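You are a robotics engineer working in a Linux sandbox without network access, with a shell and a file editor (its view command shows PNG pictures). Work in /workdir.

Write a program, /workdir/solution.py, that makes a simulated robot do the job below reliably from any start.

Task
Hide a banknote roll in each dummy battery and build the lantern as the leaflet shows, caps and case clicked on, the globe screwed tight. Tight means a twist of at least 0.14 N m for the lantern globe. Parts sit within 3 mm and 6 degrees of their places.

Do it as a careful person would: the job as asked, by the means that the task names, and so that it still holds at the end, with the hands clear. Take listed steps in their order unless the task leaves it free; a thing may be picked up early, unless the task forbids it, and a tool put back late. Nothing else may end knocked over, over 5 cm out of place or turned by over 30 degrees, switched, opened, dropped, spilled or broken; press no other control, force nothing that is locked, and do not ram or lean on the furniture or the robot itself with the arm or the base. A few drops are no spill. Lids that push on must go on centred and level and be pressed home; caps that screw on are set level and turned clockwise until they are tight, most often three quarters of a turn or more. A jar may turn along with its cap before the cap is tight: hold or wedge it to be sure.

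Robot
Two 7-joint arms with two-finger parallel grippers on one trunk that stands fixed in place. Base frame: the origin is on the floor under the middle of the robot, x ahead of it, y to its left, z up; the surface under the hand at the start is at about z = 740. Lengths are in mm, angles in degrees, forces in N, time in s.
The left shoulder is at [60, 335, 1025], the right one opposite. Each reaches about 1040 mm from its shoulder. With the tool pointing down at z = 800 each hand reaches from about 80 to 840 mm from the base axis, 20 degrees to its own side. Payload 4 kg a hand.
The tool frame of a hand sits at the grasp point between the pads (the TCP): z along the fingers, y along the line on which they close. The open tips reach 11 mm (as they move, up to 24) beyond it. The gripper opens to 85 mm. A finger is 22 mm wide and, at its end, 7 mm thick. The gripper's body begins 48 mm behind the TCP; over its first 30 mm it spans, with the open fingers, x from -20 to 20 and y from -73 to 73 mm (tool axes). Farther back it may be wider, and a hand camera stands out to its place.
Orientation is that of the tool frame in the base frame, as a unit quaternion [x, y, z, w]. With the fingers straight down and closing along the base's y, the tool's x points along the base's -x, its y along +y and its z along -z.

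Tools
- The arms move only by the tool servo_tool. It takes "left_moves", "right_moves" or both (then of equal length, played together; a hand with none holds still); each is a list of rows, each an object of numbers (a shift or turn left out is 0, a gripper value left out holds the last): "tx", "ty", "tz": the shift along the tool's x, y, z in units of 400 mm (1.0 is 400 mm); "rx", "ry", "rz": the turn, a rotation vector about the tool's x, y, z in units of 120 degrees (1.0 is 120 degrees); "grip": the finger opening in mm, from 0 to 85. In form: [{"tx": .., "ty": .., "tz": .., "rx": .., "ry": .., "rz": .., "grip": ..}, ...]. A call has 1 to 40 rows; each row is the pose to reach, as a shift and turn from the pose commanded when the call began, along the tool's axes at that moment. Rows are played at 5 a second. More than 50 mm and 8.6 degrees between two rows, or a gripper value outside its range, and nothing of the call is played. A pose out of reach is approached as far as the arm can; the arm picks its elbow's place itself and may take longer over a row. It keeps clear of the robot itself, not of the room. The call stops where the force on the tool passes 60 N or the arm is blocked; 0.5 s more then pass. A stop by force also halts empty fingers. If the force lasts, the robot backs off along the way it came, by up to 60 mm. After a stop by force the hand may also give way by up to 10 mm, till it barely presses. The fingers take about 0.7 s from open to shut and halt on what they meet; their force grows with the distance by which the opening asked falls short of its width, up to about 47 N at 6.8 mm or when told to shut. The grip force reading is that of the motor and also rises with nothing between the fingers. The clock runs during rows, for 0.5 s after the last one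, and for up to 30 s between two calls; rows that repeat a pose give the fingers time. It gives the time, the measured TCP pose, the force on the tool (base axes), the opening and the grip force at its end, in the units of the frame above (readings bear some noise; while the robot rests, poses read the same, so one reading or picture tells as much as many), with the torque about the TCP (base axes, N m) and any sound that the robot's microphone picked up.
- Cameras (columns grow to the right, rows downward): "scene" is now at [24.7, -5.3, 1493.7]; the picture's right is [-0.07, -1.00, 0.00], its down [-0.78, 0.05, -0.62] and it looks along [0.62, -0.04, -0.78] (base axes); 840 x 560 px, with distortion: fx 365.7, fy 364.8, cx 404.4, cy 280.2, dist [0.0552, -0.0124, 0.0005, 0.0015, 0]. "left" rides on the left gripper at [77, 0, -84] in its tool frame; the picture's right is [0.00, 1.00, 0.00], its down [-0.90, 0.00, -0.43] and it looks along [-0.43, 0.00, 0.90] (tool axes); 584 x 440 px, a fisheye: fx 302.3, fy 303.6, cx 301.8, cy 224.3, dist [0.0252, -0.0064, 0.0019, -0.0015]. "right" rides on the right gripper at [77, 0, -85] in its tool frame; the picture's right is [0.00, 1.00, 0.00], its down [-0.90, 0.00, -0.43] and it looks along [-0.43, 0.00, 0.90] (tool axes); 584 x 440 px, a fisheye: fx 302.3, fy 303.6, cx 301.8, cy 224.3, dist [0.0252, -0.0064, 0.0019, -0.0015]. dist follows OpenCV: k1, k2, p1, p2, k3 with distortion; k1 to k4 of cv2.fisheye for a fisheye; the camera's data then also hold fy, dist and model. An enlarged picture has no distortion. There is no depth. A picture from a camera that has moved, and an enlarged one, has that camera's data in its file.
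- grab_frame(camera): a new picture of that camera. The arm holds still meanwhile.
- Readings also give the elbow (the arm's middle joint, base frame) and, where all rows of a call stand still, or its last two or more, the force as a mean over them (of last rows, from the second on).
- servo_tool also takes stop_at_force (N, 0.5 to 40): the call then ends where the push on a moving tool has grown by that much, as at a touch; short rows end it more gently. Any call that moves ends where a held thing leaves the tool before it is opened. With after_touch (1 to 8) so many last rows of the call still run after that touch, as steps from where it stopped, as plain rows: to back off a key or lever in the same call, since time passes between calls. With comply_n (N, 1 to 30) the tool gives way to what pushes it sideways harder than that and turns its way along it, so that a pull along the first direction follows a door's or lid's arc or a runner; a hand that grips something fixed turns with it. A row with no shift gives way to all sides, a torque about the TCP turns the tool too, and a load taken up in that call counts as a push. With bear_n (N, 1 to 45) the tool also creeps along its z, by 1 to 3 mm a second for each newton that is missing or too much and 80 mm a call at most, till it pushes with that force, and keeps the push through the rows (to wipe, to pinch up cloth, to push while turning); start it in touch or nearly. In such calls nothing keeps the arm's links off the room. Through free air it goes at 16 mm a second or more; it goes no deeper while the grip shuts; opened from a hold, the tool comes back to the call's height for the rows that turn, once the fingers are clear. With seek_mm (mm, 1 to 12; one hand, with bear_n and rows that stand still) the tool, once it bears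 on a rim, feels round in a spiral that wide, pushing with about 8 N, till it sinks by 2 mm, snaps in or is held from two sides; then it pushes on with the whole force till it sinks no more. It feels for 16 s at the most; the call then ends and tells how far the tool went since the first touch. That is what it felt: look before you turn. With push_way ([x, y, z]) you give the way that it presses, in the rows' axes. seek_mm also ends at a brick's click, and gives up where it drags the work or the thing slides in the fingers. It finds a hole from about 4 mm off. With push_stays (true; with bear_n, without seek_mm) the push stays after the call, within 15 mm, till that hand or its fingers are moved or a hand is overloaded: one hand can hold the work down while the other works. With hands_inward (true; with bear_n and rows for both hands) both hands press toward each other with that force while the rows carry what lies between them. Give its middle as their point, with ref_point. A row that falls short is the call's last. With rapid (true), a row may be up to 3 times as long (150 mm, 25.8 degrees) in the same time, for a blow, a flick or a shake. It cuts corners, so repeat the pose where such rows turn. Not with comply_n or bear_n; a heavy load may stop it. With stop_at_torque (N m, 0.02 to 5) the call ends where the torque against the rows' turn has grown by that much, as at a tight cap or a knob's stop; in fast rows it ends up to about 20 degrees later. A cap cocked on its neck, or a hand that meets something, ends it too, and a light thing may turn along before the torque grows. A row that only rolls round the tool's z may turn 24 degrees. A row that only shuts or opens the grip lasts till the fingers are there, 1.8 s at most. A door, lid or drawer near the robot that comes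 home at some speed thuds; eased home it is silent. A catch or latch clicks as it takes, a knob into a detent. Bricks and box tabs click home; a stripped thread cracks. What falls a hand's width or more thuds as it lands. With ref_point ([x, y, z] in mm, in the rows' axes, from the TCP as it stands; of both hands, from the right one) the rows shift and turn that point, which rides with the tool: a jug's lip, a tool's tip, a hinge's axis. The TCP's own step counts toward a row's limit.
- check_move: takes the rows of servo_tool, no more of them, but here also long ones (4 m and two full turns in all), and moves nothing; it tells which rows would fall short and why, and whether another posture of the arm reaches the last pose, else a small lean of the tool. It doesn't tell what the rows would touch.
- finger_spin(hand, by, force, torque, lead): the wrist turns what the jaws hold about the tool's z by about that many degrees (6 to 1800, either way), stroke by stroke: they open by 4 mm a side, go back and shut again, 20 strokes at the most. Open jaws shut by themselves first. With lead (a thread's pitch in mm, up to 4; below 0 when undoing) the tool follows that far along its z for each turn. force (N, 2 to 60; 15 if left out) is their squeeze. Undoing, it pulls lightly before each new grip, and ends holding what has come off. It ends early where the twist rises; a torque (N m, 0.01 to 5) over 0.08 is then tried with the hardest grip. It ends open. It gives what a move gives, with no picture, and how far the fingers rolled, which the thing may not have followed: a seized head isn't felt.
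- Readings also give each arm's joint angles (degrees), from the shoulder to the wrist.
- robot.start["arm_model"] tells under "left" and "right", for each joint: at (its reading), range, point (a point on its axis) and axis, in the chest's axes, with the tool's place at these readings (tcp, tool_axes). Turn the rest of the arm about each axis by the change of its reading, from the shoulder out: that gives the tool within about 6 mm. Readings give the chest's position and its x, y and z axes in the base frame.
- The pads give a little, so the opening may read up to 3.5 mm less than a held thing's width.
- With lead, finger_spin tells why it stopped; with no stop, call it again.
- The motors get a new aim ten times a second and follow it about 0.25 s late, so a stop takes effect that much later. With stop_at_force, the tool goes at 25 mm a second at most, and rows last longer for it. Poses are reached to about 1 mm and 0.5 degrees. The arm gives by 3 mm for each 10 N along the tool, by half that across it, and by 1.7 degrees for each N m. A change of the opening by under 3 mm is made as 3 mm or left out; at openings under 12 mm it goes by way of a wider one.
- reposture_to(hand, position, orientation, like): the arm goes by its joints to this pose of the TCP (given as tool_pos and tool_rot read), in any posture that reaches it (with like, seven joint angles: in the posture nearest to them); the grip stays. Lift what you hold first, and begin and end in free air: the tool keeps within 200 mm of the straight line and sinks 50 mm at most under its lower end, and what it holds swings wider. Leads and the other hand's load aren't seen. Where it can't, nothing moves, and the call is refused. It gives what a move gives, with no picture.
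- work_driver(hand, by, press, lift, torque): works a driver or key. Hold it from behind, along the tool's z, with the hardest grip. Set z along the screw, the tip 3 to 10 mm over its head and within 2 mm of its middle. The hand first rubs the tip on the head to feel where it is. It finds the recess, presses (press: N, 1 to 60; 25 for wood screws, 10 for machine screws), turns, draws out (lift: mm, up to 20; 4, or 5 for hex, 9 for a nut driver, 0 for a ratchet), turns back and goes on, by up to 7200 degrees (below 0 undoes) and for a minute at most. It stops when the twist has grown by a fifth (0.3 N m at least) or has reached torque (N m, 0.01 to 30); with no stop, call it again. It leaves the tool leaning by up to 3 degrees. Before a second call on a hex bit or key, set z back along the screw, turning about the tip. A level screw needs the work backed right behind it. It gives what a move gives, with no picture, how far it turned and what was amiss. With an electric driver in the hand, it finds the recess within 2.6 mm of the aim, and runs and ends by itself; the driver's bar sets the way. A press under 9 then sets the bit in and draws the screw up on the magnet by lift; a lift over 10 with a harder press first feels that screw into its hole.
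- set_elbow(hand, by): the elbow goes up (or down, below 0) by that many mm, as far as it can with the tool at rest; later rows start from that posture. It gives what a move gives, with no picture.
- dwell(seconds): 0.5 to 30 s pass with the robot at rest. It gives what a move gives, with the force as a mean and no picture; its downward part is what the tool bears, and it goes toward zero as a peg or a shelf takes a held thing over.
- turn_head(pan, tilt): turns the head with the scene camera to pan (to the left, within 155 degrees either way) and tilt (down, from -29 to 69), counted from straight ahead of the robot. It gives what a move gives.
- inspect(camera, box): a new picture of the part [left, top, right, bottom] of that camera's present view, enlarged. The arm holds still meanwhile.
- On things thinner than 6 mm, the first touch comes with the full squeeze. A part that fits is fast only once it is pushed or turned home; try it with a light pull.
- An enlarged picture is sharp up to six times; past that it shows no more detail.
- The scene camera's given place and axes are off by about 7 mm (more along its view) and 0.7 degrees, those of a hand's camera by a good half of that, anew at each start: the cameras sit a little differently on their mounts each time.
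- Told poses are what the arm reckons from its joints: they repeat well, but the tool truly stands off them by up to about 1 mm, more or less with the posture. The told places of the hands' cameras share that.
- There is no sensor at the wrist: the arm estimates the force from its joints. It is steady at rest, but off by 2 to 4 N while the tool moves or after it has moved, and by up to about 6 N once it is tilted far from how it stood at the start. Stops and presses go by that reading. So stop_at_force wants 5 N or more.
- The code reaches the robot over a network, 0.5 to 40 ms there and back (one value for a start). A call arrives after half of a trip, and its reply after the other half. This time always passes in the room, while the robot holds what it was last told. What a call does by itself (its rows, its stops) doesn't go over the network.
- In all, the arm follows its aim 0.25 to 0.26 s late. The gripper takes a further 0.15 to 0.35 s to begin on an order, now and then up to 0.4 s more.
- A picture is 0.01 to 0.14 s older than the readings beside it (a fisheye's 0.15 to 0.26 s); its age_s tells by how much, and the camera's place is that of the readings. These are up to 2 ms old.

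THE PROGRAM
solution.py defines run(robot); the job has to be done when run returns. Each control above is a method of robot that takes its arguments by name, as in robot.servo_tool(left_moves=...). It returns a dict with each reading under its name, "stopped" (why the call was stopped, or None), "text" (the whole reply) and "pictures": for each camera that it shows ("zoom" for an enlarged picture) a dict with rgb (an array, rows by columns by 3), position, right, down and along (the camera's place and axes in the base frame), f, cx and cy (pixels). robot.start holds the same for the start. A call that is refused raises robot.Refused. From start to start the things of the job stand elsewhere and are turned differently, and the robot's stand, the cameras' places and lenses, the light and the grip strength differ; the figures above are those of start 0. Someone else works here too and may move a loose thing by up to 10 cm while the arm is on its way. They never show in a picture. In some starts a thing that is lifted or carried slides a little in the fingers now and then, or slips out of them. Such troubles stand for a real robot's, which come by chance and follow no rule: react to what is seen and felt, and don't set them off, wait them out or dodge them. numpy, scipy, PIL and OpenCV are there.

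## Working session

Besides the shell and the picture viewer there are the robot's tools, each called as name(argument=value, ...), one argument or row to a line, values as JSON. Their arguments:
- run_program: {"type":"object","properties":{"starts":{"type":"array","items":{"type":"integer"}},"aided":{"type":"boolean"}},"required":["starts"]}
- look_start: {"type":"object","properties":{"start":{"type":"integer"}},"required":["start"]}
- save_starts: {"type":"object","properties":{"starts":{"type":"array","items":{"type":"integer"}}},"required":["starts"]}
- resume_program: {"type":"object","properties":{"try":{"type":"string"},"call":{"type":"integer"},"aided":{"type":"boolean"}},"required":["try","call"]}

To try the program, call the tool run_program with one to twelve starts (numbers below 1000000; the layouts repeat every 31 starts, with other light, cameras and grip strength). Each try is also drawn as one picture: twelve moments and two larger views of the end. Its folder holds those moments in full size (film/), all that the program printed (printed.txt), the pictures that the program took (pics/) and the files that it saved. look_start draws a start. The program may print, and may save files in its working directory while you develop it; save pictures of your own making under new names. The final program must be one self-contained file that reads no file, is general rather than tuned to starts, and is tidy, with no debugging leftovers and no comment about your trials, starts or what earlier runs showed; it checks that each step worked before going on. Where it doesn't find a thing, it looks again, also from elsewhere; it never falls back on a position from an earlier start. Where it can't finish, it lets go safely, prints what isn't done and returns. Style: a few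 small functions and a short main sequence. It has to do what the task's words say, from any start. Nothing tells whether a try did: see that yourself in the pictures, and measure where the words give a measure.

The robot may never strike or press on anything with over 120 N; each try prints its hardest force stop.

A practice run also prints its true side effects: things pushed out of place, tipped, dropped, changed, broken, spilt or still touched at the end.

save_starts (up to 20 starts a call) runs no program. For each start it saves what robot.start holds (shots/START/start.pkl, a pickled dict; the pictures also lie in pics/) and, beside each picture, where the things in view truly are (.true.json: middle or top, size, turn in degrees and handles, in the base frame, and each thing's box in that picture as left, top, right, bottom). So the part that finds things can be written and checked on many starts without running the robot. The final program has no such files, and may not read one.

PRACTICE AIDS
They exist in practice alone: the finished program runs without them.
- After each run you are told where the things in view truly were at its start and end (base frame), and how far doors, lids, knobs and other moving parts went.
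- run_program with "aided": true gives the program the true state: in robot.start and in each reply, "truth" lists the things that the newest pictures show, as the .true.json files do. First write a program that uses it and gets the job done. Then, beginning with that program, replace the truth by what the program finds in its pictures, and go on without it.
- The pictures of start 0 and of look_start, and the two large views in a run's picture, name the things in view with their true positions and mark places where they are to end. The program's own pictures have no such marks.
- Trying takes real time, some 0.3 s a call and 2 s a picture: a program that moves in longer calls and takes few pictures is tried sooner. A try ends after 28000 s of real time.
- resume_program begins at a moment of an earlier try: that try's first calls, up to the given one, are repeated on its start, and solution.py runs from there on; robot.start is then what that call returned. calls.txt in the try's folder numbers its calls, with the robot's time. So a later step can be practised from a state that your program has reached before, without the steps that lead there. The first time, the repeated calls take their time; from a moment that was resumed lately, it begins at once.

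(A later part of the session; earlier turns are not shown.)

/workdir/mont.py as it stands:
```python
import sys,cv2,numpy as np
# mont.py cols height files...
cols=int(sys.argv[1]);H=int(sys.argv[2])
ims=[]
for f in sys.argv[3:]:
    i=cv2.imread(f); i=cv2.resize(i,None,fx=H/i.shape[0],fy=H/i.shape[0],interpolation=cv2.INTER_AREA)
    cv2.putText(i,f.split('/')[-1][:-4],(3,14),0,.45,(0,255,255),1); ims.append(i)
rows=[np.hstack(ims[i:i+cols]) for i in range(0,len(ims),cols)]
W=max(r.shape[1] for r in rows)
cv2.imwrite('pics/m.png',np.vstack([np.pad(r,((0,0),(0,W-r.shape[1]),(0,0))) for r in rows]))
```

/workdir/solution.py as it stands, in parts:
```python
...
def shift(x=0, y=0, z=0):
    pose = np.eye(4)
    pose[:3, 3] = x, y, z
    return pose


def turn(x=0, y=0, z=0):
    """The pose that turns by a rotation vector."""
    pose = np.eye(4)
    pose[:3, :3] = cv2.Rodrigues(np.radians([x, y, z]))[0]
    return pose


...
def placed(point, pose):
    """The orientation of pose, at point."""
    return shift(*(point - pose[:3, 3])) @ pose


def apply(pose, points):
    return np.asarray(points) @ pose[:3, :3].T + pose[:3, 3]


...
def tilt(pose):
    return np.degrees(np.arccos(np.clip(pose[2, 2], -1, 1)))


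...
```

run_program(
  starts=[1,2,5,7],
  aided=true,
)

```text
start 1: the program crashed; ended at 17 s after 6 calls; force stops 0; side effects: none; picture: runs/011_start1/film.png
truly, at the start (base frame, mm): dummy battery middle [732.0, 126.0, 777.0], turned -143.0 degrees; pink banknote roll middle [631.0, -174.0, 780.0], turned 41.0 degrees; dummy battery middle [624.0, 44.0, 777.0], turned -106.0 degrees; pink banknote roll middle [753.0, -83.0, 780.0], turned -134.0 degrees; battery cap middle [546.0, 215.0, 759.0], turned -29.0 degrees; battery cap middle [718.0, 241.0, 756.0], turned -87.0 degrees; lantern case middle [717.0, -174.0, 771.0], turned 73.0 degrees; lantern globe middle [523.0, -33.0, 775.0], turned 145.0 degrees; lantern foot middle [658.0, -50.0, 765.0], turned -90.0 degrees; red parts board middle [648.0, -50.0, 748.0], turned -90.0 degrees
truly, at the end (base frame, mm): dummy battery middle [732.0, 126.0, 777.0], turned -143.0 degrees; pink banknote roll middle [631.0, -174.0, 780.0], turned 41.0 degrees; dummy battery middle [624.0, 44.0, 777.0], turned -106.0 degrees; pink banknote roll middle [753.0, -83.0, 780.0], turned -134.0 degrees; battery cap middle [546.0, 215.0, 759.0], turned -29.0 degrees; battery cap middle [718.0, 241.0, 756.0], turned -87.0 degrees; lantern case middle [717.0, -174.0, 771.0], turned 73.0 degrees; lantern globe middle [523.0, -33.0, 775.0], turned 145.0 degrees
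Traceback (most recent call last):
  File "solution.py", line 179, in run
    th=r['truth']; foot=np.array([t for t in th if 'foot' in t['name']][0]['centre'])
                                 ~~~~~~~~~~~~~~~~~~~~~~~~~~~~~~~~~~~~~~^^^
IndexError: list index out of range

start 2: the program ran to its end; ended at 68 s after 79 calls; force stops 0; side effects: none; picture: runs/011_start2/film.png
truly, at the start (base frame, mm): dummy battery middle [709.0, 34.0, 777.0], turned 158.0 degrees; pink banknote roll middle [590.0, -292.0, 780.0], turned -154.0 degrees; dummy battery middle [708.0, -72.0, 777.0], turned -60.0 degrees; pink banknote roll middle [686.0, -17.0, 780.0], turned -111.0 degrees; battery cap middle [533.0, 187.0, 757.0], turned -3.0 degrees; battery cap middle [499.0, -103.0, 759.0], turned 89.0 degrees; lantern case middle [555.0, -225.0, 771.0], turned 4.0 degrees; lantern globe middle [487.0, -39.0, 776.0], turned 8.0 degrees; lantern foot middle [608.0, -100.0, 765.0], turned -90.0 degrees; red parts board middle [598.0, -100.0, 748.0], turned -90.0 degrees
truly, at the end (base frame, mm): dummy battery middle [709.0, 34.0, 777.0], turned 158.0 degrees; pink banknote roll middle [590.0, -292.0, 780.0], turned -154.0 degrees; dummy battery middle [708.0, -72.0, 777.0], turned -60.0 degrees; pink banknote roll middle [686.0, -17.0, 780.0], turned -111.0 degrees; battery cap middle [533.0, 187.0, 757.0], turned -3.0 degrees; battery cap middle [499.0, -103.0, 759.0], turned 89.0 degrees; lantern case middle [555.0, -225.0, 771.0], turned 4.0 degrees; lantern globe middle [535.0, -17.0, 776.0], turned -84.0 degrees; lantern foot middle [608.0, -100.0, 765.0], turned -90.0 degrees; red parts board middle [598.0, -100.0, 748.0], turned -90.0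 degrees
left [0.1 0.1 1.5] [ 24.  69. -54.  29.  49.  93.  68.] [ 29.  64. -26.  31.  23.  88.  73.]
left [0.  0.5 0.5] [ 23.  39. -25.  99.  45.  26. -43.] [ 16.  41. -37.  99.  57.  31. -52.]
left [-0.6 -0.5 -1.4] [ 40.  68. -12.  21.  11.  92. -99.] [  38.   67.  -26.   22.   23.   93. -102.]
left [0.3 0.5 0.8] [ 13.  61. -26.  34.  22.  87.   3.] [ 13.  61. -27.  34.  23.  88.   3.]
left [ 1.1 -0.7 -1.1] [ 21.  60. -27.  38.  23.  86.  -8.] [ 21.  59. -27.  39.  23.  86.  -8.]
left [-0.   0.6  1.6] [-12.  34. -31.  95.  20.  57.   3.] [-17.  36. -41.  96.  27.  59.  -3.]
left [-0.5 -0.2 -0.4] [  2.  32. -31. 100.  20.  54. -11.] [ -6.  34. -44. 101.  27.  56. -18.]
left [-0.7  0.5  0.4] [-38.  15. -34. 101.   9.  67.  36.] [-58.  21. -64. 102.  20.  70.  23.]
right [-0.7  0.8  0.7] [ -5.  59. -60.  63.  49.  82.  68.] [  4.  49. -31.  65.  24.  72.  81.]
right [ 0.5 -0.2 -0.6] [ -9.  32. -34. 117.  43.  14. -21.] [-16.  34. -44. 118.  56.  19. -34.]
right [-0.6 -0.1  0.2] [ 21.  46. -12.  68.   9.  68. -88.] [ 12.  48. -32.  68.  25.  70. -98.]
right [-0.   0.1 -0.1] [ 22.  57. -29.  43.  24.  84. -11.] [ 22.  56. -28.  44.  23.  84. -11.]
right [-0.  -0.5  1.1] [ 13.  59. -31.  40.  26.  86.  -2.] [ 13.  58. -28.  41.  23.  85.  -1.]
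right [-0.1  0.6 -0.9] [ 20.  35. -34.  91.  22.  61. -30.] [ 16.  36. -41.  92.  25.  62. -33.]
right [-0.1 -0.5  0.2] [  6.  34. -34.  92.  21.  60. -17.] [  2.  35. -42.  94.  26.  62. -21.]
right [-0.   0.1 -0.7] [ 16.  57. -30.  45.  25.  83.  -7.] [ 16.  55. -29.  47.  23.  82.  -7.]
right [-0.  -0.7  0.4] [  8.  59. -29.  39.  25.  85.   4.] [  8.  58. -28.  40.  23.  85.   4.]
right [-0.6  0.4  0.3] [ 11.  33. -34.  98.  22.  55. -24.] [  6.  34. -43.  99.  27.  57. -29.]
right [ 0.8  0.1 -0.4] [ -2.  34. -34.  96.  22.  57. -10.] [ -7.  35. -42.  98.  27.  58. -15.]
right [0.5 0.4 0.5] [ -7.  32. -36.  98.  22.  57.  -7.] [-12.  33. -44.  98.  26.  59. -11.]
right [-0.  -0.4 -0.4] [-17.  36. -34.  90.  22.  61.   7.] [-20.  37. -40.  91.  26.  62.   4.]
right [-0.1  0.6  0.3] [-14.  34. -35.  92.  21.  61.   4.] [-19.  34. -42.  94.  25.  62.  -0.]
right [-0.6 -1.2 -0.6] [-23.  40. -34.  82.  23.  66.  16.] [-25.  39. -37.  83.  25.  66.  14.]
right [-0.7  1.5  0.7] [-42.  16. -41. 101.  12.  67.  33.] [-58.  21. -64. 102.  20.  70.  23.]

start 5: the program ran to its end; ended at 71 s after 79 calls; force stops 0; side effects: none; picture: runs/011_start5/film.png
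truly, at the start (base frame, mm): dummy battery middle [696.0, -28.0, 777.0], turned -116.0 degrees; pink banknote roll middle [690.0, -151.0, 780.0], turned 133.0 degrees; dummy battery middle [685.0, 107.0, 777.0], turned -58.0 degrees; pink banknote roll middle [592.0, -195.0, 780.0], turned -126.0 degrees; battery cap middle [505.0, -197.0, 759.0], turned -180.0 degrees; battery cap middle [460.0, 56.0, 756.0], turned 104.0 degrees; lantern case middle [646.0, -292.0, 771.0], turned 6.0 degrees; lantern globe middle [455.0, -82.0, 772.0], turned 139.0 degrees; lantern foot middle [608.0, -100.0, 765.0], turned -90.0 degrees; red parts board middle [598.0, -100.0, 748.0], turned -90.0 degrees; lantern leaflet middle [875.0, -42.0, 873.0], turned -87.0 degrees
truly, at the end (base frame, mm): dummy battery middle [696.0, -28.0, 777.0], turned -116.0 degrees; pink banknote roll middle [690.0, -151.0, 780.0], turned 133.0 degrees; dummy battery middle [685.0, 107.0, 777.0], turned -58.0 degrees; pink banknote roll middle [592.0, -195.0, 780.0], turned -126.0 degrees; battery cap middle [505.0, -197.0, 759.0], turned -180.0 degrees; battery cap middle [460.0, 56.0, 756.0], turned 104.0 degrees; lantern case middle [646.0, -292.0, 771.0], turned 6.0 degrees; lantern globe middle [455.0, -82.0, 772.0], turned 139.0 degrees; lantern foot middle [608.0, -100.0, 765.0], turned -90.0 degrees; red parts board middle [598.0, -100.0, 748.0], turned -90.0 degrees
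left [-0.1  0.3  1.5] [ 25.  69. -54.  28.  49.  93.  68.] [ 29.  64. -26.  31.  23.  88.  73.]
left [ 0.4 -0.1  0.2] [ 24.  39. -25.  99.  45.  25. -43.] [ 16.  41. -37.  99.  57.  31. -52.]
left [-1.2 -0.  -1.2] [ 40.  67. -12.  22.  11.  92. -99.] [  38.   67.  -26.   22.   23.   93. -102.]
left [1.7 0.7 0. ] [  2.  33. -38. 100.  24.  55. -19.] [ -1.  34. -44. 101.  27.  56. -23.]
left [ 0.2 -0.4 -0.1] [ 18.  34. -37.  99.  24.  55. -34.] [ 14.  34. -43. 100.  27.  57. -37.]
left [ 0.1  1.5 -0.7] [  1.  55. -34.  51.  28.  80.   2.] [  3.  53. -29.  52.  23.  80.   4.]
left [-0.3 -1.7  0. ] [ 11.  52. -33.  58.  26.  77.  -9.] [ 11.  50. -31.  59.  24.  76.  -8.]
left [-0.9 -0.3 -0.1] [-46.  17. -45. 101.  13.  67.  32.] [-58.  21. -64. 102.  20.  70.  23.]
right [-0.5  0.2 -1.2] [ -5.  59. -60.  64.  49.  81.  68.] [  4.  49. -31.  65.  24.  72.  81.]
right [ 0.2 -1.1  0.6] [-10.  33. -35. 117.  44.  15. -22.] [-16.  34. -44. 118.  56.  19. -34.]
right [ 0.6  0.  -0.3] [ 21.  46. -13.  67.  10.  68. -88.] [ 12.  48. -32.  68.  25.  70. -98.]
right [ 0.1  0.5 -0.7] [ 21.  58. -30.  42.  25.  85. -10.] [ 21.  57. -28.  43.  23.  84. -10.]
right [-0.2 -1.   1.6] [ 12.  60. -31.  38.  26.  86.  -1.] [ 13.  59. -27.  39.  23.  86.   1.]
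right [-1.  -0.7 -0.9] [ 14.  30. -37. 102.  21.  55. -29.] [  9.  31. -46. 102.  26.  58. -35.]
right [0.7 0.6 0.3] [ -0.  29. -36. 102.  20.  55. -14.] [ -7.  31. -47. 103.  26.  57. -20.]
right [-0.2 -0.1 -0.3] [  6.  49. -32.  61.  24.  75.  -4.] [  6.  48. -31.  62.  24.  75.  -4.]
right [ 0.3 -1.1 -0.5] [ -2.  54. -32.  52.  26.  80.   6.] [ -1.  52. -30.  53.  23.  79.   8.]
right [-0.8  0.5  0.7] [ -2.  36. -34.  88.  22.  63.  -7.] [ -5.  37. -40.  89.  25.  64. -10.]
right [ 0.1 -0.8  0.1] [-12.  40. -34.  81.  23.  66.   5.] [-14.  40. -37.  82.  25.  67.   4.]
right [ 0.5  0.5 -0.5] [ -3.  29. -36. 106.  22.  52. -14.] [-10.  31. -47. 107.  28.  55. -20.]
right [-0.6 -0.7 -0.4] [-16.  32. -35. 101.  22.  54.   2.] [-21.  33. -44. 101.  27.  57.  -4.]
right [ 0.1  1.2 -0.9] [-12.  41. -34.  81.  24.  65.   4.] [-14.  40. -37.  83.  25.  65.   3.]
right [ 0.8 -0.2  1.4] [-19.  47. -32.  68.  24.  72.  17.] [-19.  46. -33.  70.  24.  71.  17.]
right [-1.2 -0.5 -1.1] [-44.  16. -42. 101.  12.  67.  33.] [-58.  21. -64. 102.  20.  70.  23.]

start 7: the program crashed; ended at 16 s after 6 calls; force stops 0; side effects: none; picture: runs/011_start7/film.png
truly, at the start (base frame, mm): dummy battery middle [608.0, 75.0, 777.0], turned -94.0 degrees; pink banknote roll middle [660.0, 40.0, 780.0], turned 31.0 degrees; dummy battery middle [718.0, 150.0, 777.0], turned -90.0 degrees; pink banknote roll middle [756.0, 70.0, 780.0], turned 163.0 degrees; battery cap middle [721.0, 244.0, 755.0], turned -19.0 degrees; battery cap middle [581.0, 242.0, 755.0], turned -94.0 degrees; lantern case middle [727.0, -257.0, 771.0], turned -65.0 degrees; lantern globe middle [532.0, -127.0, 775.0], turned 91.0 degrees; lantern foot middle [658.0, -50.0, 765.0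], turned -90.0 degrees; red parts board middle [648.0, -50.0, 748.0], turned -90.0 degrees
truly, at the end (base frame, mm): dummy battery middle [608.0, 75.0, 777.0], turned -94.0 degrees; pink banknote roll middle [660.0, 40.0, 780.0], turned 31.0 degrees; dummy battery middle [718.0, 150.0, 777.0], turned -90.0 degrees; pink banknote roll middle [756.0, 70.0, 780.0], turned 163.0 degrees; battery cap middle [721.0, 244.0, 755.0], turned -19.0 degrees; battery cap middle [581.0, 242.0, 755.0], turned -94.0 degrees; lantern case middle [727.0, -257.0, 771.0], turned -65.0 degrees; lantern globe middle [532.0, -127.0, 775.0], turned 91.0 degrees
Traceback (most recent call last):
  File "solution.py", line 179, in run
    th=r['truth']; foot=np.array([t for t in th if 'foot' in t['name']][0]['centre'])
                                 ~~~~~~~~~~~~~~~~~~~~~~~~~~~~~~~~~~~~~~^^^
IndexError: list index out of range
```

```bash
cd /workdir; sed -i "s/th=r\['truth'\]; foot/th=robot.start['truth']; foot/; /print(a.name,np.round(a.pose/d" dev/collect.py; cat src/1_geometry.py src/3_arm.py dev/collect.py > solution.py; python3 mont.py 9 200 $(ls runs/011_start2/pics/*zoom.png)
```

```text
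(no output)
```

View /workdir/pics/m.png

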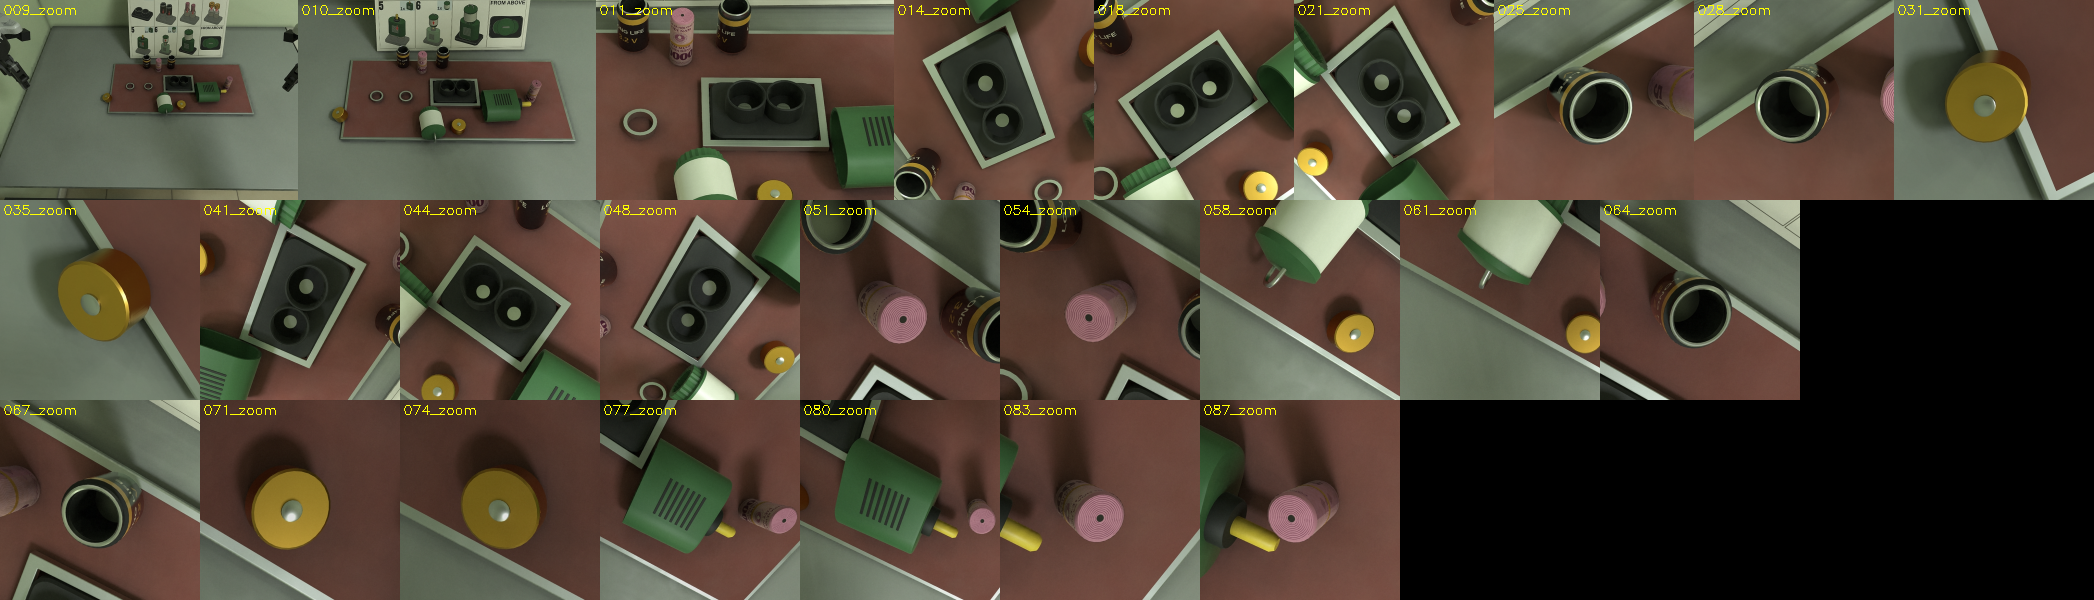

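run_program(
  starts=[1,7,8,12,17,19],
  aided=true,
)

```text
start 1: the program crashed; ended at 54 s after 57 calls; force stops 0; side effects: none; picture: runs/012_start1/film.png
truly, at the start (base frame, mm): dummy battery middle [732.0, 126.0, 777.0], turned -143.0 degrees; pink banknote roll middle [631.0, -174.0, 780.0], turned 41.0 degrees; dummy battery middle [624.0, 44.0, 777.0], turned -106.0 degrees; pink banknote roll middle [753.0, -83.0, 780.0], turned -134.0 degrees; battery cap middle [546.0, 215.0, 759.0], turned -29.0 degrees; battery cap middle [718.0, 241.0, 756.0], turned -87.0 degrees; lantern case middle [717.0, -174.0, 771.0], turned 73.0 degrees; lantern globe middle [523.0, -33.0, 775.0], turned 145.0 degrees; lantern foot middle [658.0, -50.0, 765.0], turned -90.0 degrees; red parts board middle [648.0, -50.0, 748.0], turned -90.0 degrees
truly, at the end (base frame, mm): dummy battery middle [732.0, 126.0, 777.0], turned -143.0 degrees; pink banknote roll middle [631.0, -174.0, 780.0], turned 41.0 degrees; dummy battery middle [624.0, 44.0, 777.0], turned -106.0 degrees; pink banknote roll middle [753.0, -83.0, 780.0], turned -134.0 degrees; battery cap middle [546.0, 215.0, 759.0], turned -29.0 degrees; battery cap middle [718.0, 241.0, 756.0], turned -87.0 degrees; lantern case middle [717.0, -174.0, 771.0], turned 73.0 degrees; lantern globe middle [523.0, -33.0, 775.0], turned 145.0 degrees; lantern foot middle [658.0, -50.0, 765.0], turned -90.0 degrees; red parts board middle [648.0, -50.0, 748.0], turned -90.0 degrees; lantern leaflet middle [920.0, -64.0, 873.0], turned -91.0 degrees
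no cal view left 90
reposture
Traceback (most recent call last):
  File "solution.py", line 198, in run
    for s in(-55,55): look(a,p,yaw,0,s,{'case':90,'globe':70,'cap':40}.get(k,50),k)
                      ~~~~^^^^^^^^^^^^^^^^^^^^^^^^^^^^^^^^^^^^^^^^^^^^^^^^^^^^^^^^^
  File "solution.py", line 189, in look
    go(a,T); D.append(dict(zoom(robot,a.name,a.pose@mount[a.name],p,rad),tag=tag,at=p))
    ~~^^^^^
  File "solution.py", line 186, in go
    else: print('reposture'); a.reposture(T)
                              ~~~~~~~~~~~^^^
  File "solution.py", line 151, in reposture
    raise Setback("a pose is out of reach")
<run_path>.Setback: a pose is out of reach

start 7: the program crashed; ended at 27 s after 22 calls; force stops 0; side effects: none; picture: runs/012_start7/film.png
truly, at the start (base frame, mm): dummy battery middle [608.0, 75.0, 777.0], turned -94.0 degrees; pink banknote roll middle [660.0, 40.0, 780.0], turned 31.0 degrees; dummy battery middle [718.0, 150.0, 777.0], turned -90.0 degrees; pink banknote roll middle [756.0, 70.0, 780.0], turned 163.0 degrees; battery cap middle [721.0, 244.0, 755.0], turned -19.0 degrees; battery cap middle [581.0, 242.0, 755.0], turned -94.0 degrees; lantern case middle [727.0, -257.0, 771.0], turned -65.0 degrees; lantern globe middle [532.0, -127.0, 775.0], turned 91.0 degrees; lantern foot middle [658.0, -50.0, 765.0], turned -90.0 degrees; red parts board middle [648.0, -50.0, 748.0], turned -90.0 degrees
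truly, at the end (base frame, mm): dummy battery middle [608.0, 75.0, 777.0], turned -94.0 degrees; pink banknote roll middle [660.0, 40.0, 780.0], turned 31.0 degrees; dummy battery middle [718.0, 150.0, 777.0], turned -90.0 degrees; pink banknote roll middle [756.0, 70.0, 780.0], turned 163.0 degrees; battery cap middle [721.0, 244.0, 755.0], turned -19.0 degrees; battery cap middle [581.0, 242.0, 755.0], turned -94.0 degrees; lantern case middle [727.0, -257.0, 771.0], turned -65.0 degrees; lantern globe middle [532.0, -127.0, 775.0], turned 91.0 degrees; lantern foot middle [658.0, -50.0, 765.0], turned -90.0 degrees; red parts board middle [648.0, -50.0, 748.0], turned -90.0 degrees; lantern leaflet middle [910.0, -30.0, 873.0], turned -87.0 degrees
no cal view left 90
reposture
Traceback (most recent call last):
  File "solution.py", line 198, in run
    for s in(-55,55): look(a,p,yaw,0,s,{'case':90,'globe':70,'cap':40}.get(k,50),k)
                      ~~~~^^^^^^^^^^^^^^^^^^^^^^^^^^^^^^^^^^^^^^^^^^^^^^^^^^^^^^^^^
  File "solution.py", line 189, in look
    go(a,T); D.append(dict(zoom(robot,a.name,a.pose@mount[a.name],p,rad),tag=tag,at=p))
    ~~^^^^^
  File "solution.py", line 186, in go
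    else: print('reposture'); a.reposture(T)
                              ~~~~~~~~~~~^^^
  File "solution.py", line 151, in reposture
    raise Setback("a pose is out of reach")
<run_path>.Setback: a pose is out of reach

start 8: the program ran to its end; ended at 69 s after 79 calls; force stops 0; side effects: none; picture: runs/012_start8/film.png
truly, at the start (base frame, mm): dummy battery middle [667.0, -122.0, 777.0], turned 88.0 degrees; pink banknote roll middle [587.0, -87.0, 780.0], turned 43.0 degrees; dummy battery middle [578.0, 89.0, 777.0], turned -84.0 degrees; pink banknote roll middle [704.0, 14.0, 780.0], turned 160.0 degrees; battery cap middle [487.0, 240.0, 759.0], turned -128.0 degrees; battery cap middle [603.0, 258.0, 759.0], turned -76.0 degrees; lantern case middle [655.0, -195.0, 771.0], turned -170.0 degrees; lantern globe middle [496.0, -224.0, 776.0], turned 43.0 degrees; lantern foot middle [608.0, 0.0, 765.0], turned -90.0 degrees; red parts board middle [598.0, 0.0, 748.0], turned -90.0 degrees; lantern leaflet middle [876.0, -26.0, 873.0], turned -90.0 degrees
truly, at the end (base frame, mm): dummy battery middle [667.0, -122.0, 777.0], turned 88.0 degrees; pink banknote roll middle [587.0, -87.0, 780.0], turned 43.0 degrees; dummy battery middle [578.0, 89.0, 777.0], turned -84.0 degrees; pink banknote roll middle [704.0, 14.0, 780.0], turned 160.0 degrees; battery cap middle [487.0, 240.0, 759.0], turned -128.0 degrees; battery cap middle [603.0, 258.0, 759.0], turned -76.0 degrees; lantern case middle [655.0, -195.0, 771.0], turned -170.0 degrees; lantern globe middle [496.0, -224.0, 776.0], turned 43.0 degrees; jewellery box middle [533.0, -707.0, 760.0], turned -90.0 degrees; backup drive box middle [428.0, -752.0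, 756.0], turned -90.0 degrees

start 12: the program ran to its end; ended at 68 s after 79 calls; force stops 0; side effects: none; picture: runs/012_start12/film.png
truly, at the start (base frame, mm): dummy battery middle [711.0, 97.0, 777.0], turned -21.0 degrees; pink banknote roll middle [619.0, 203.0, 780.0], turned -99.0 degrees; dummy battery middle [696.0, 243.0, 777.0], turned 150.0 degrees; pink banknote roll middle [593.0, 250.0, 780.0], turned -90.0 degrees; battery cap middle [469.0, -37.0, 759.0], turned 105.0 degrees; battery cap middle [526.0, -67.0, 759.0], turned 175.0 degrees; lantern case middle [566.0, -137.0, 771.0], turned 124.0 degrees; lantern globe middle [486.0, 33.0, 776.0], turned 124.0 degrees; lantern foot middle [608.0, 50.0, 765.0], turned -90.0 degrees; red parts board middle [598.0, 50.0, 748.0], turned -90.0 degrees
truly, at the end (base frame, mm): dummy battery middle [711.0, 97.0, 777.0], turned -21.0 degrees; pink banknote roll middle [619.0, 203.0, 780.0], turned -99.0 degrees; dummy battery middle [696.0, 243.0, 777.0], turned 150.0 degrees; pink banknote roll middle [593.0, 250.0, 780.0], turned -90.0 degrees; battery cap middle [469.0, -37.0, 759.0], turned 105.0 degrees; battery cap middle [526.0, -67.0, 759.0], turned 175.0 degrees; lantern case middle [566.0, -137.0, 771.0], turned 124.0 degrees; lantern globe middle [486.0, 33.0, 776.0], turned 124.0 degrees; jewellery box middle [533.0, -657.0, 760.0], turned -90.0 degrees; backup drive box middle [428.0, -702.0, 756.0], turned -90.0 degrees; address label middle [663.0, -692.0, 815.0], turned -90.0 degrees

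start 17: the program crashed; ended at 31 s after 28 calls; force stops 0; side effects: none; picture: runs/012_start17/film.png
truly, at the start (base frame, mm): dummy battery middle [609.0, -141.0, 777.0], turned 170.0 degrees; pink banknote roll middle [614.0, 45.0, 780.0], turned -123.0 degrees; dummy battery middle [711.0, 93.0, 777.0], turned 125.0 degrees; pink banknote roll middle [765.0, 128.0, 780.0], turned 146.0 degrees; battery cap middle [635.0, 194.0, 759.0], turned -154.0 degrees; battery cap middle [542.0, -14.0, 759.0], turned 156.0 degrees; lantern case middle [733.0, -177.0, 771.0], turned 26.0 degrees; lantern globe middle [556.0, -231.0, 776.0], turned -173.0 degrees; lantern foot middle [658.0, -50.0, 765.0], turned -90.0 degrees; red parts board middle [648.0, -50.0, 748.0], turned -90.0 degrees
truly, at the end (base frame, mm): dummy battery middle [609.0, -141.0, 777.0], turned 170.0 degrees; pink banknote roll middle [614.0, 45.0, 780.0], turned -123.0 degrees; dummy battery middle [711.0, 93.0, 777.0], turned 125.0 degrees; pink banknote roll middle [765.0, 128.0, 780.0], turned 146.0 degrees; battery cap middle [635.0, 194.0, 759.0], turned -154.0 degrees; battery cap middle [542.0, -14.0, 759.0], turned 156.0 degrees; lantern case middle [733.0, -177.0, 771.0], turned 26.0 degrees; lantern globe middle [556.0, -231.0, 776.0], turned -173.0 degrees; lantern foot middle [658.0, -50.0, 765.0], turned -90.0 degrees; red parts board middle [648.0, -50.0, 748.0], turned -90.0 degrees; lantern leaflet middle [907.0, -116.0, 873.0], turned -93.0 degrees
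no cal view left 90
reposture
Traceback (most recent call last):
  File "solution.py", line 198, in run
    for s in(-55,55): look(a,p,yaw,0,s,{'case':90,'globe':70,'cap':40}.get(k,50),k)
                      ~~~~^^^^^^^^^^^^^^^^^^^^^^^^^^^^^^^^^^^^^^^^^^^^^^^^^^^^^^^^^
  File "solution.py", line 189, in look
    go(a,T); D.append(dict(zoom(robot,a.name,a.pose@mount[a.name],p,rad),tag=tag,at=p))
    ~~^^^^^
  File "solution.py", line 186, in go
    else: print('reposture'); a.reposture(T)
                              ~~~~~~~~~~~^^^
  File "solution.py", line 151, in reposture
    raise Setback("a pose is out of reach")
<run_path>.Setback: a pose is out of reach

start 19: the program ran to its end; ended at 71 s after 79 calls; force stops 0; side effects: none; picture: runs/012_start19/film.png
truly, at the start (base frame, mm): dummy battery middle [695.0, 157.0, 777.0], turned -10.0 degrees; pink banknote roll middle [595.0, -120.0, 780.0], turned -7.0 degrees; dummy battery middle [703.0, 235.0, 777.0], turned -40.0 degrees; pink banknote roll middle [552.0, 239.0, 780.0], turned -149.0 degrees; battery cap middle [617.0, 342.0, 755.0], turned -69.0 degrees; battery cap middle [457.0, 36.0, 756.0], turned 96.0 degrees; lantern case middle [674.0, -94.0, 771.0], turned 18.0 degrees; lantern globe middle [550.0, -51.0, 776.0], turned -10.0 degrees; lantern foot middle [608.0, 50.0, 765.0], turned -90.0 degrees; red parts board middle [598.0, 50.0, 748.0], turned -90.0 degrees
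truly, at the end (base frame, mm): dummy battery middle [695.0, 157.0, 777.0], turned -10.0 degrees; pink banknote roll middle [595.0, -120.0, 780.0], turned -7.0 degrees; dummy battery middle [703.0, 235.0, 777.0], turned -40.0 degrees; pink banknote roll middle [552.0, 239.0, 780.0], turned -149.0 degrees; battery cap middle [617.0, 342.0, 755.0], turned -69.0 degrees; battery cap middle [457.0, 36.0, 756.0], turned 96.0 degrees; lantern case middle [674.0, -94.0, 771.0], turned 18.0 degrees; lantern globe middle [550.0, -51.0, 776.0], turned -10.0 degrees; jewellery box middle [533.0, -657.0, 760.0], turned -90.0 degrees; backup drive box middle [428.0, -702.0, 756.0], turned -90.0 degrees; address label middle [663.0, -692.0, 815.0], turned -90.0 degrees
```

```bash
cd /workdir
cat > src/2_parts.py <<'EOF'
# ---------------------------------------------------------------- parts

PALE, DARK, GREEN, GOLD, PINK, BRASS, RED = range(1, 8)
TABLE, BOARD = -16, -8                       # heights in the bench frame


def outline(z, radius, flat_y=0, flat_x=0):
    """A level circle, drawn out into a rounded rectangle by the flats."""
    angles = np.radians(np.concatenate([np.linspace(a, a + 90, 10) for a in (0, 90, 180, 270)]))
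    corners = np.repeat([[1, 1], [-1, 1], [-1, -1], [1, -1]], 10, axis=0) * [flat_x, flat_y]
    return np.c_[corners + radius * np.c_[np.cos(angles), np.sin(angles)], np.full(len(angles), z)]


@dataclass(eq=False)
class Kind:
    name: str
    colour: int          # the colour by which it is spotted
    pieces: list         # colour, (z, radius, flats) of the lower outline, the same of the upper one

    @cached_property
    def hulls(self):
        return np.array([np.vstack([outline(*piece[1]), outline(*piece[-1])]) for piece in self.pieces])

    @cached_property
    def length(self):
        return self.hulls[..., 2].max()

    @cached_property
    def radius(self):
        return self.hulls[..., 0].max()

    @cached_property
    def reach(self):
        return norm(self.hulls - [0, 0, self.length / 2], axis=2).max()


@dataclass(eq=False)
class Thing:
    kind: Kind
    pose: np.ndarray

    @property
    def middle(self):
        return apply(self.pose, [0, 0, self.kind.length / 2])


JIG = Kind("jig", PALE, [(PALE, (0, 0, 62.5, 44.5)), (DARK, (0.01, 0, 55, 37))])
BATTERY = Kind("battery", GOLD, [
    (DARK, (0, 17), (41, 17)), (GOLD, (41, 17), (48, 17)), (DARK, (48, 17), (51, 17)), (DARK, (51, 15), (58, 15)),
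    (PALE, (58.01, 15)), (DARK, (58.02, 13))])
ROLL = Kind("banknote roll", PINK, [
    (DARK, (-0.01, 1.8)), (PINK, (0, 12), (31, 12)), (GOLD, (31, 12), (34, 12)), (PINK, (34, 12), (65, 12)),
    (DARK, (65.01, 1.8))])
CAP = Kind("cap", GOLD, [(BRASS, (0, 17), (19, 17)), (GOLD, (19, 17), (20, 16)), (PALE, (20.5, 4.5), (22, 4))])
CASE = Kind("case", GREEN, [
    (GREEN, (0, 23.5, 19.5), (80, 23.5, 19.5)), (DARK, (80, 16), (90, 16)), (GOLD, (90, 6), (116, 5.5))])
GLOBE = Kind("globe", GREEN, [
    (GREEN, (0, 23), (12, 23)), (GREEN, (12, 27.2), (15, 27.2)), (PALE, (15, 27.2), (58, 27.2)),
    (GREEN, (58, 28.6), (63, 28.6)), (GREEN, (63, 28.6), (71, 11)), (PALE, (71, 2.5), (87, 2.5))])
PARTS = BATTERY, ROLL, CAP, CASE, GLOBE


EOF
cat > src/4_vision.py <<'EOF'
# ---------------------------------------------------------------- seeing

def told_pose(picture):
    pose = np.eye(4)
    pose[:3] = np.transpose([picture[key] for key in ("right", "down", "along", "position")])
    return pose


def colour_votes(rgb):
    """For each colour and pixel a vote from -1 (not that colour) to 1."""
    red, green, blue = cv2.split(np.log(rgb + 4))
    warm, cool, light = red - green, blue - green, rgb.max(axis=2)
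    grey = np.minimum(0.2 - np.abs(warm), cool + 0.3) / 0.06
    margins = {
        PALE: [grey, (light - 55) / 15],
        DARK: [(48 - light) / 15 + 2 * grey.clip(0, 1), (warm + 0.2) / 0.06, (cool + 0.4) / 0.1, (0.33 - warm) / 0.1],
        GREEN: [(-0.17 - warm) / 0.06, (-0.12 - cool) / 0.06],
        GOLD: [(-0.33 - cool) / 0.12, (warm + 0.1) / 0.06, (0.6 - warm) / 0.15],
        PINK: [(warm - 0.1) / 0.06, (cool - 0.03) / 0.05],
        BRASS: [(-0.27 - cool) / 0.12, (warm + 0.1) / 0.06],
        RED: [(warm - 0.25) / 0.06, (0.03 - cool) / 0.05, (cool + 0.27) / 0.1]}
    return np.stack([0 * warm] + [np.min(margins[colour], axis=0).clip(-1, 1) for colour in sorted(margins)])


class View:
    """An undistorted picture, with the colour votes of its pixels."""

    def __init__(self, rgb, lens, pose):
        self.rgb, self.lens, self.pose = rgb, lens, pose
        self.votes = colour_votes(rgb)
        self.matrix = lens @ inv(pose)[:3]

    def project(self, points):
        pixels = apply(self.matrix, points)
        return pixels[..., :2] / pixels[..., 2:]

    def cast(self, pixels, height):
        """Where the rays through pixels come down to a height."""
        rays = np.insert(np.asarray(pixels, float), 2, 1, axis=-1) @ inv(self.matrix[:, :3]).T
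        return self.pose[:3, 3] + rays * (height - self.pose[2, 3]) / rays[..., 2:]

    def crop(self, point, radius, size):
        """A small square view of what lies within radius of point."""
        scale = size / 2 * apply(inv(self.pose), point)[2] / (radius * self.lens[0, 0])
        warp = np.diag([scale, scale, 1])
        warp[:2, 2] = size / 2 - scale * self.project(point)
        smooth = cv2.GaussianBlur(self.rgb, (0, 0), 0.4 / scale)
        return View(cv2.warpAffine(smooth, warp[:2], (size, size), borderMode=cv2.BORDER_REPLICATE),
                    warp @ self.lens, self.pose)

    def draw(self, thing):
        """The colour that each pixel would have from the thing; 0 beside it."""
        hulls = thing.kind.hulls
        pixels = (16 * self.project(apply(thing.pose, hulls))).round().astype(np.int32)
        eye = (self.pose[:3, 3] - thing.pose[:3, 3]) @ thing.pose[:3, 2]
        image = np.zeros(self.rgb.shape[:2], np.uint8)
        for piece in np.argsort(np.minimum(eye - hulls[:, 0, 2], hulls[:, -1, 2] - eye)):
            cv2.fillConvexPoly(image, cv2.convexHull(pixels[piece]), thing.kind.pieces[piece][0], shift=4)
        return image

    def support(self, thing):
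        """The votes of the pixels that the thing would cover."""
        image = self.draw(thing).ravel()
        covered = np.flatnonzero(image)
        return self.votes.reshape(len(self.votes), -1)[image[covered], covered]

    def learn(self, thing):
        """Adapts the votes to the colours that this picture has on the thing and around it."""
        image = self.draw(thing)
        red, green, blue = cv2.split(np.log(self.rgb + 4))
        codes = np.stack([(red + green - 3) * 3.5, (red - green + 0.7) * 14, (blue - green + 1.6) * 14], axis=2)
        codes = codes.astype(int).clip(0, 31) @ [1024, 32, 1]
        for colour in np.unique(image[image > 0]):
            inside = image == colour
            around = cv2.dilate(inside.astype(np.uint8), np.ones((21, 21))) > inside
            own, other = (np.bincount(codes[mask], minlength=32 ** 3) / mask.sum() for mask in (inside, around))
            self.votes[colour] = 0.3 * self.votes[colour] + 0.7 * ((own - other) / (own + other + 1e-3))[codes]


def score(thing, views):
    return sum(view.support(thing).sum() for view in views)


def agreement(thing, views):
    """From -1 (the pictures show nothing of the thing) to 1."""
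    return np.concatenate([view.support(thing) for view in views] + [[-1]]).mean()


def fit(thing, views, steps, axes=np.eye(4), effort=40):
    """Moves a thing to where it best matches the views. steps: the first steps along and about axes, 0 to hold."""
    pivot = placed(thing.middle, axes)
    local, moves = inv(pivot) @ thing.pose, np.diag(steps)[np.nonzero(steps)]

    def moved(amounts):
        move = amounts @ moves
        return Thing(thing.kind, pivot @ shift(*move[:3]) @ turn(*move[3:]) @ local)

    simplex = np.eye(len(moves) + 1, len(moves), -1)
    options = dict(initial_simplex=simplex, maxfev=effort * len(moves), xatol=0.02, fatol=np.inf)
    return moved(minimize(lambda x: -score(moved(x), views), simplex[0], method="Nelder-Mead", options=options).x)


def resting_poses(kind):
    """The ways in which a part can rest with its middle over the origin."""
    lying = shift(-kind.length / 2, 0, kind.radius) @ turn(y=90)
    return [np.eye(4), shift(z=kind.length) @ turn(y=180)] + [turn(z=a) @ lying for a in range(0, 360, 45)] + (
        [turn(z=60), turn(z=120)] if kind is CASE else [])


def refine(thing, views, steps, axes=np.eye(4)):
    for size, scale in (100, 1), (200, 0.4), (300, 0.15):
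        crops = [view.crop(thing.middle, 1.15 * thing.kind.reach + 4, size) for view in views]
        for crop in crops if size > 100 else []:
            crop.learn(thing)
        for sign in 1, -0.6:
            thing = fit(thing, crops, sign * scale * np.array(steps), axes)
    return thing


EOF
cat > dev/lib.py <<'EOF'
import glob,pickle,time,sys
for f in sorted(glob.glob('/workdir/src/*.py')): exec(compile(open(f).read(),f,'exec'))
np.set_printoptions(precision=2,suppress=True,linewidth=170)
PAL=np.array([[0,0,0],[255,255,255],[70,70,70],[0,200,0],[255,220,0],[255,100,255],[200,100,0],[150,30,30]],np.uint8)
def overlay(view,things,size=None):
    im=(255*(view.rgb/255).clip(0,1)**.7).astype(np.uint8).copy()
    for t in things:
        d=view.draw(t); e=(d!=np.roll(d,1,0))|(d!=np.roll(d,1,1)); e&=(np.indices(e.shape).sum(0)//3%2==0); im[e]=(0,255,255)
    return im if size is None else cv2.resize(im,(size,size))
def classes(view):
    v=view.votes.copy(); v[BRASS]-=.01; return PAL[v.argmax(0)]
def sheet(ims,cols,name='/workdir/pics/m.png'):
    rows=[np.hstack(ims[i:i+cols]) for i in range(0,len(ims),cols)]; W=max(r.shape[1] for r in rows)
    cv2.imwrite(name,np.vstack([np.pad(r,((0,0),(0,W-r.shape[1]),(0,0))) for r in rows])[...,::-1])
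KIND={'battery':BATTERY,'roll':ROLL,'cap':CAP,'case':CASE,'globe':GLOBE}
EOF
cat > dev/tv.py <<'EOF'
exec(open('/workdir/dev/lib.py').read())
def gains(rgb):
    p=rgb.reshape(-1,3)[::3]+4.; l=np.log(p/p[:,1:2]); m=(l[:,0]>.25)&(l[:,0]<.6)&(abs(l[:,2]+.2)<.2)&(p[:,1]>35)
    return np.exp([.42,0,-.05]-np.median(l[m],0)).astype(np.float32)
def mk(z,g,corr=np.eye(4)):
    return View(cv2.imdecode(z['rgb'],1)*g[z['cam']],np.array([[z['f'],0,z['cx']],[0,z['f'],z['cy']],[0,0,1]]),told_pose(z)@corr)
ims=[]
for f in sorted(glob.glob('runs/01[12]*/D.pkl')):
    pics,th,D=pickle.load(open(f,'rb')); g={k:gains(p['rgb']) for k,p in pics.items()}
    print(f,g); corr={}
    for h in('left','right'):
        V=[mk(z,g) for z in D if z['tag']=='jig' and z['cam']==h]; at=[z for z in D if z['tag']=='jig'][-1]['at']
        C=JIG.hulls[0,:40:10]; obs=[]
        for v in V:
            t=fit(Thing(JIG,shift(*at)),[v.crop(at,100,80)],[4,4,0,0,0,2]); t=refine(t,[v],[2,2,4,1,1,1]); obs.append(v.project(apply(t.pose,C)))
        def res(x):
            r=[]
            for v,o in zip(V,obs):
                p=apply(v.lens@inv(v.pose@shift(*x[:3])@turn(*x[3:6]))[:3],apply(shift(*at+x[6:9])@turn(z=x[9]),C)); r.append((p[:,:2]/p[:,2:]-o).ravel()/2)
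            return np.r_[np.concatenate(r),x[:3]/3,x[3:6]/.3,x[8]/.3]
        s=least_squares(res,np.zeros(10),diff_step=1e-3); corr[h]=shift(*s.x[:3])@turn(*s.x[3:6]); print(h,len(V),s.x,s.fun.std()*2)
    Z=[z for z in D if z['tag'] in KIND]
    for a,b in zip(Z[::2],Z[1::2]):
        V=[mk(z,g,corr[z['cam']]) for z in(a,b)]; k=KIND[a['tag']]; t0=time.time()
        tr=min([t for t in a['truth'] if t['name'].endswith(a['tag'])],key=lambda t:norm(t['centre']-a['at']))
        at=np.array(tr['centre']); cr=[v.crop(at,k.reach+15,64) for v in V]
        c=[fit(Thing(k,shift(at[0]+2,at[1]-2,748)@p),cr,[4,4,0,0,0,15],effort=15) for p in resting_poses(k)]
        t=max(c,key=lambda t:score(t,cr)); t=refine(t,V,[3,3,3,6,6,6*(k is CASE)],t.pose)
        print('  ',k.name[:7],t.middle-at,'tilt %.1f/%d agree %.2f %.1fs'%(tilt(t.pose),tr['tilt'],agreement(t,V),time.time()-t0))
        c=V[0].crop(t.middle,k.reach*1.1,150); ims+=[overlay(c,[t]),classes(c)]
sheet(ims[:72],12)
EOF
python3 dev/tv.py
```

```text
runs/011_start2/D.pkl {'scene': array([1.04, 1.  , 1.13], dtype=float32), 'right': array([1.04, 1.  , 1.12], dtype=float32), 'left': array([1.06, 1.  , 1.14], dtype=float32)}
left 3 [ 0.01  2.45  0.63 -0.07 -0.05  0.04  0.57  1.04  0.09 -0.29] 1.0776791925129496
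right 3 [ 1.18  1.04 -5.97 -0.03  0.1   0.01  0.54  0.16 -0.09 -0.15] 1.0403166387774097
   battery [-0.79  1.07 -0.14] tilt 2.1/0 agree 0.59 0.4s
   cap [ 0.75 -0.79 -1.6 ] tilt 160.5/23 agree 0.86 0.5s
   banknot [ 0.31 -0.21  2.83] tilt 179.3/0 agree 0.45 0.5s
   globe [ 1.38 -1.2   1.57] tilt 90.7/88 agree 0.92 0.6s
   battery [0.18 0.22 2.35] tilt 0.7/0 agree 0.43 0.6s
   cap [0.58 0.02 1.17] tilt 2.4/0 agree 0.98 0.6s
   case [-0.92 -0.07 -0.03] tilt 90.5/90 agree 0.83 0.6s
   banknot [ 0.   -0.2  -1.85] tilt 179.8/0 agree 0.56 0.5s
runs/011_start5/D.pkl {'scene': array([1.  , 1.  , 1.21], dtype=float32), 'right': array([1.04, 1.  , 1.14], dtype=float32), 'left': array([1.02, 1.  , 1.17], dtype=float32)}
left 3 [ 2.96 -0.82 -2.43  0.13  0.07  0.08  0.38  0.52 -0.09 -0.09] 1.204938977521641
right 3 [-5.52  0.92 -0.96  0.02 -0.13 -0.06  0.46 -1.18 -0.22 -0.16] 1.2801754819879139
   cap [ 1.23 -0.01 -0.58] tilt 159.4/22 agree 0.86 0.6s
   battery [-0.79  0.79  1.94] tilt 2.1/0 agree 0.40 0.6s
   battery [-0.08 -0.9   1.16] tilt 1.5/0 agree 0.45 0.6s
   globe [ 0.48 -1.12  1.7 ] tilt 101.0/102 agree 0.93 0.5s
   banknot [ 0.45 -1.15  1.56] tilt 0.5/0 agree 0.42 0.4s
   banknot [ 0.22 -1.25  1.51] tilt 179.5/0 agree 0.53 0.3s
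   cap [ 0.75 -0.55  2.22] tilt 1.8/0 agree 0.96 0.4s
   case [-0.22 -1.43  1.52] tilt 89.8/90 agree 0.82 0.4s
runs/012_start12/D.pkl {'scene': array([1.02, 1.  , 1.12], dtype=float32), 'right': array([1.02, 1.  , 1.13], dtype=float32), 'left': array([1.05, 1.  , 1.17], dtype=float32)}
left 3 [-5.22 -0.2  -1.93  0.13 -0.12 -0.06  0.14 -1.46  0.02  0.59] 0.920713348157667
right 3 [-1.23  2.51 -1.1  -0.11  0.01 -0.01  0.27  0.06 -0.01 -0.32] 0.8064567542461964
   globe [-1.15 -2.15  0.71] tilt 89.4/88 agree 0.91 0.4s
   battery [ 1.14 -0.23  2.07] tilt 1.4/0 agree 0.46 0.4s
   banknot [ 0.24 -0.97 -0.04] tilt 179.4/0 agree 0.68 0.3s
   battery [-0.5  -0.32  3.18] tilt 5.0/0 agree 0.30 0.4s
   banknot [-0.33 -1.37 -0.86] tilt 178.1/0 agree 0.65 0.3s
   cap [1.28 0.34 1.97] tilt 6.5/0 agree 0.89 0.4s
   cap [ 0.5  -0.5   0.74] tilt 1.5/0 agree 0.97 0.4s
   case [-0.46 -1.1   0.37] tilt 91.9/90 agree 0.81 0.4s
runs/012_start19/D.pkl {'scene': array([0.99, 1.  , 1.16], dtype=float32), 'right': array([1.01, 1.  , 1.14], dtype=float32), 'left': array([1.01, 1.  , 1.17], dtype=float32)}
left 3 [ 0.75  0.16 -5.76  0.12 -0.04  0.02  0.32 -0.05 -0.03  0.18] 1.3288782232882654
right 3 [ 2.99  3.5  -5.61 -0.11  0.1   0.03  0.53 -0.21 -0.12  0.19] 1.1577147272828663
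   cap [ 0.64  0.16 -0.44] tilt 164.5/18 agree 0.86 0.4s
   battery [-0.82  1.32  2.9 ] tilt 2.7/0 agree 0.48 0.4s
   battery [-0.81  1.08  0.17] tilt 1.2/0 agree 0.58 0.4s
   banknot [-0.66 -0.1   1.13] tilt 179.4/0 agree 0.74 0.3s
   cap [-0.44 -0.74  0.46] tilt 164.3/18 agree 0.84 0.3s
   globe [0.38 0.15 1.38] tilt 87.2/88 agree 0.93 0.4s
   case [0.38 0.77 1.76] tilt 90.5/90 agree 0.81 0.4s
   banknot [-1.54 -0.52  2.1 ] tilt 174.8/0 agree 0.44 0.3s
runs/012_start8/D.pkl {'scene': array([1.  , 1.  , 1.18], dtype=float32), 'right': array([1.01, 1.  , 1.17], dtype=float32), 'left': array([0.97, 1.  , 1.2 ], dtype=float32)}
left 3 [ 1.06  3.29 -0.6  -0.1  -0.02  0.01  0.69  0.81 -0.07 -0.12] 0.7940689102627587
right 3 [ -0.66   3.71 -11.81  -0.02   0.11   0.01   0.62   0.24   0.03  -0.19] 1.958343666737378
   banknot [-0.18 -0.08 -1.53] tilt 179.9/0 agree 0.70 0.3s
   battery [0.14 2.04 0.52] tilt 2.1/0 agree 0.48 0.4s
   cap [-0.28  0.51 -2.25] tilt 2.0/0 agree 0.97 0.4s
   cap [ 0.51 -0.34  2.32] tilt 0.3/0 agree 0.95 0.4s
   banknot [-2.49 -2.63  1.1 ] tilt 172.6/0 agree 0.41 0.3s
   battery [-0.76 -0.92  2.58] tilt 2.9/0 agree 0.34 0.4s
   case [ 0.45 -0.32 -0.06] tilt 93.5/90 agree 0.81 0.4s
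   globe [0.87 0.52 1.23] tilt 89.0/88 agree 0.95 0.4s
```

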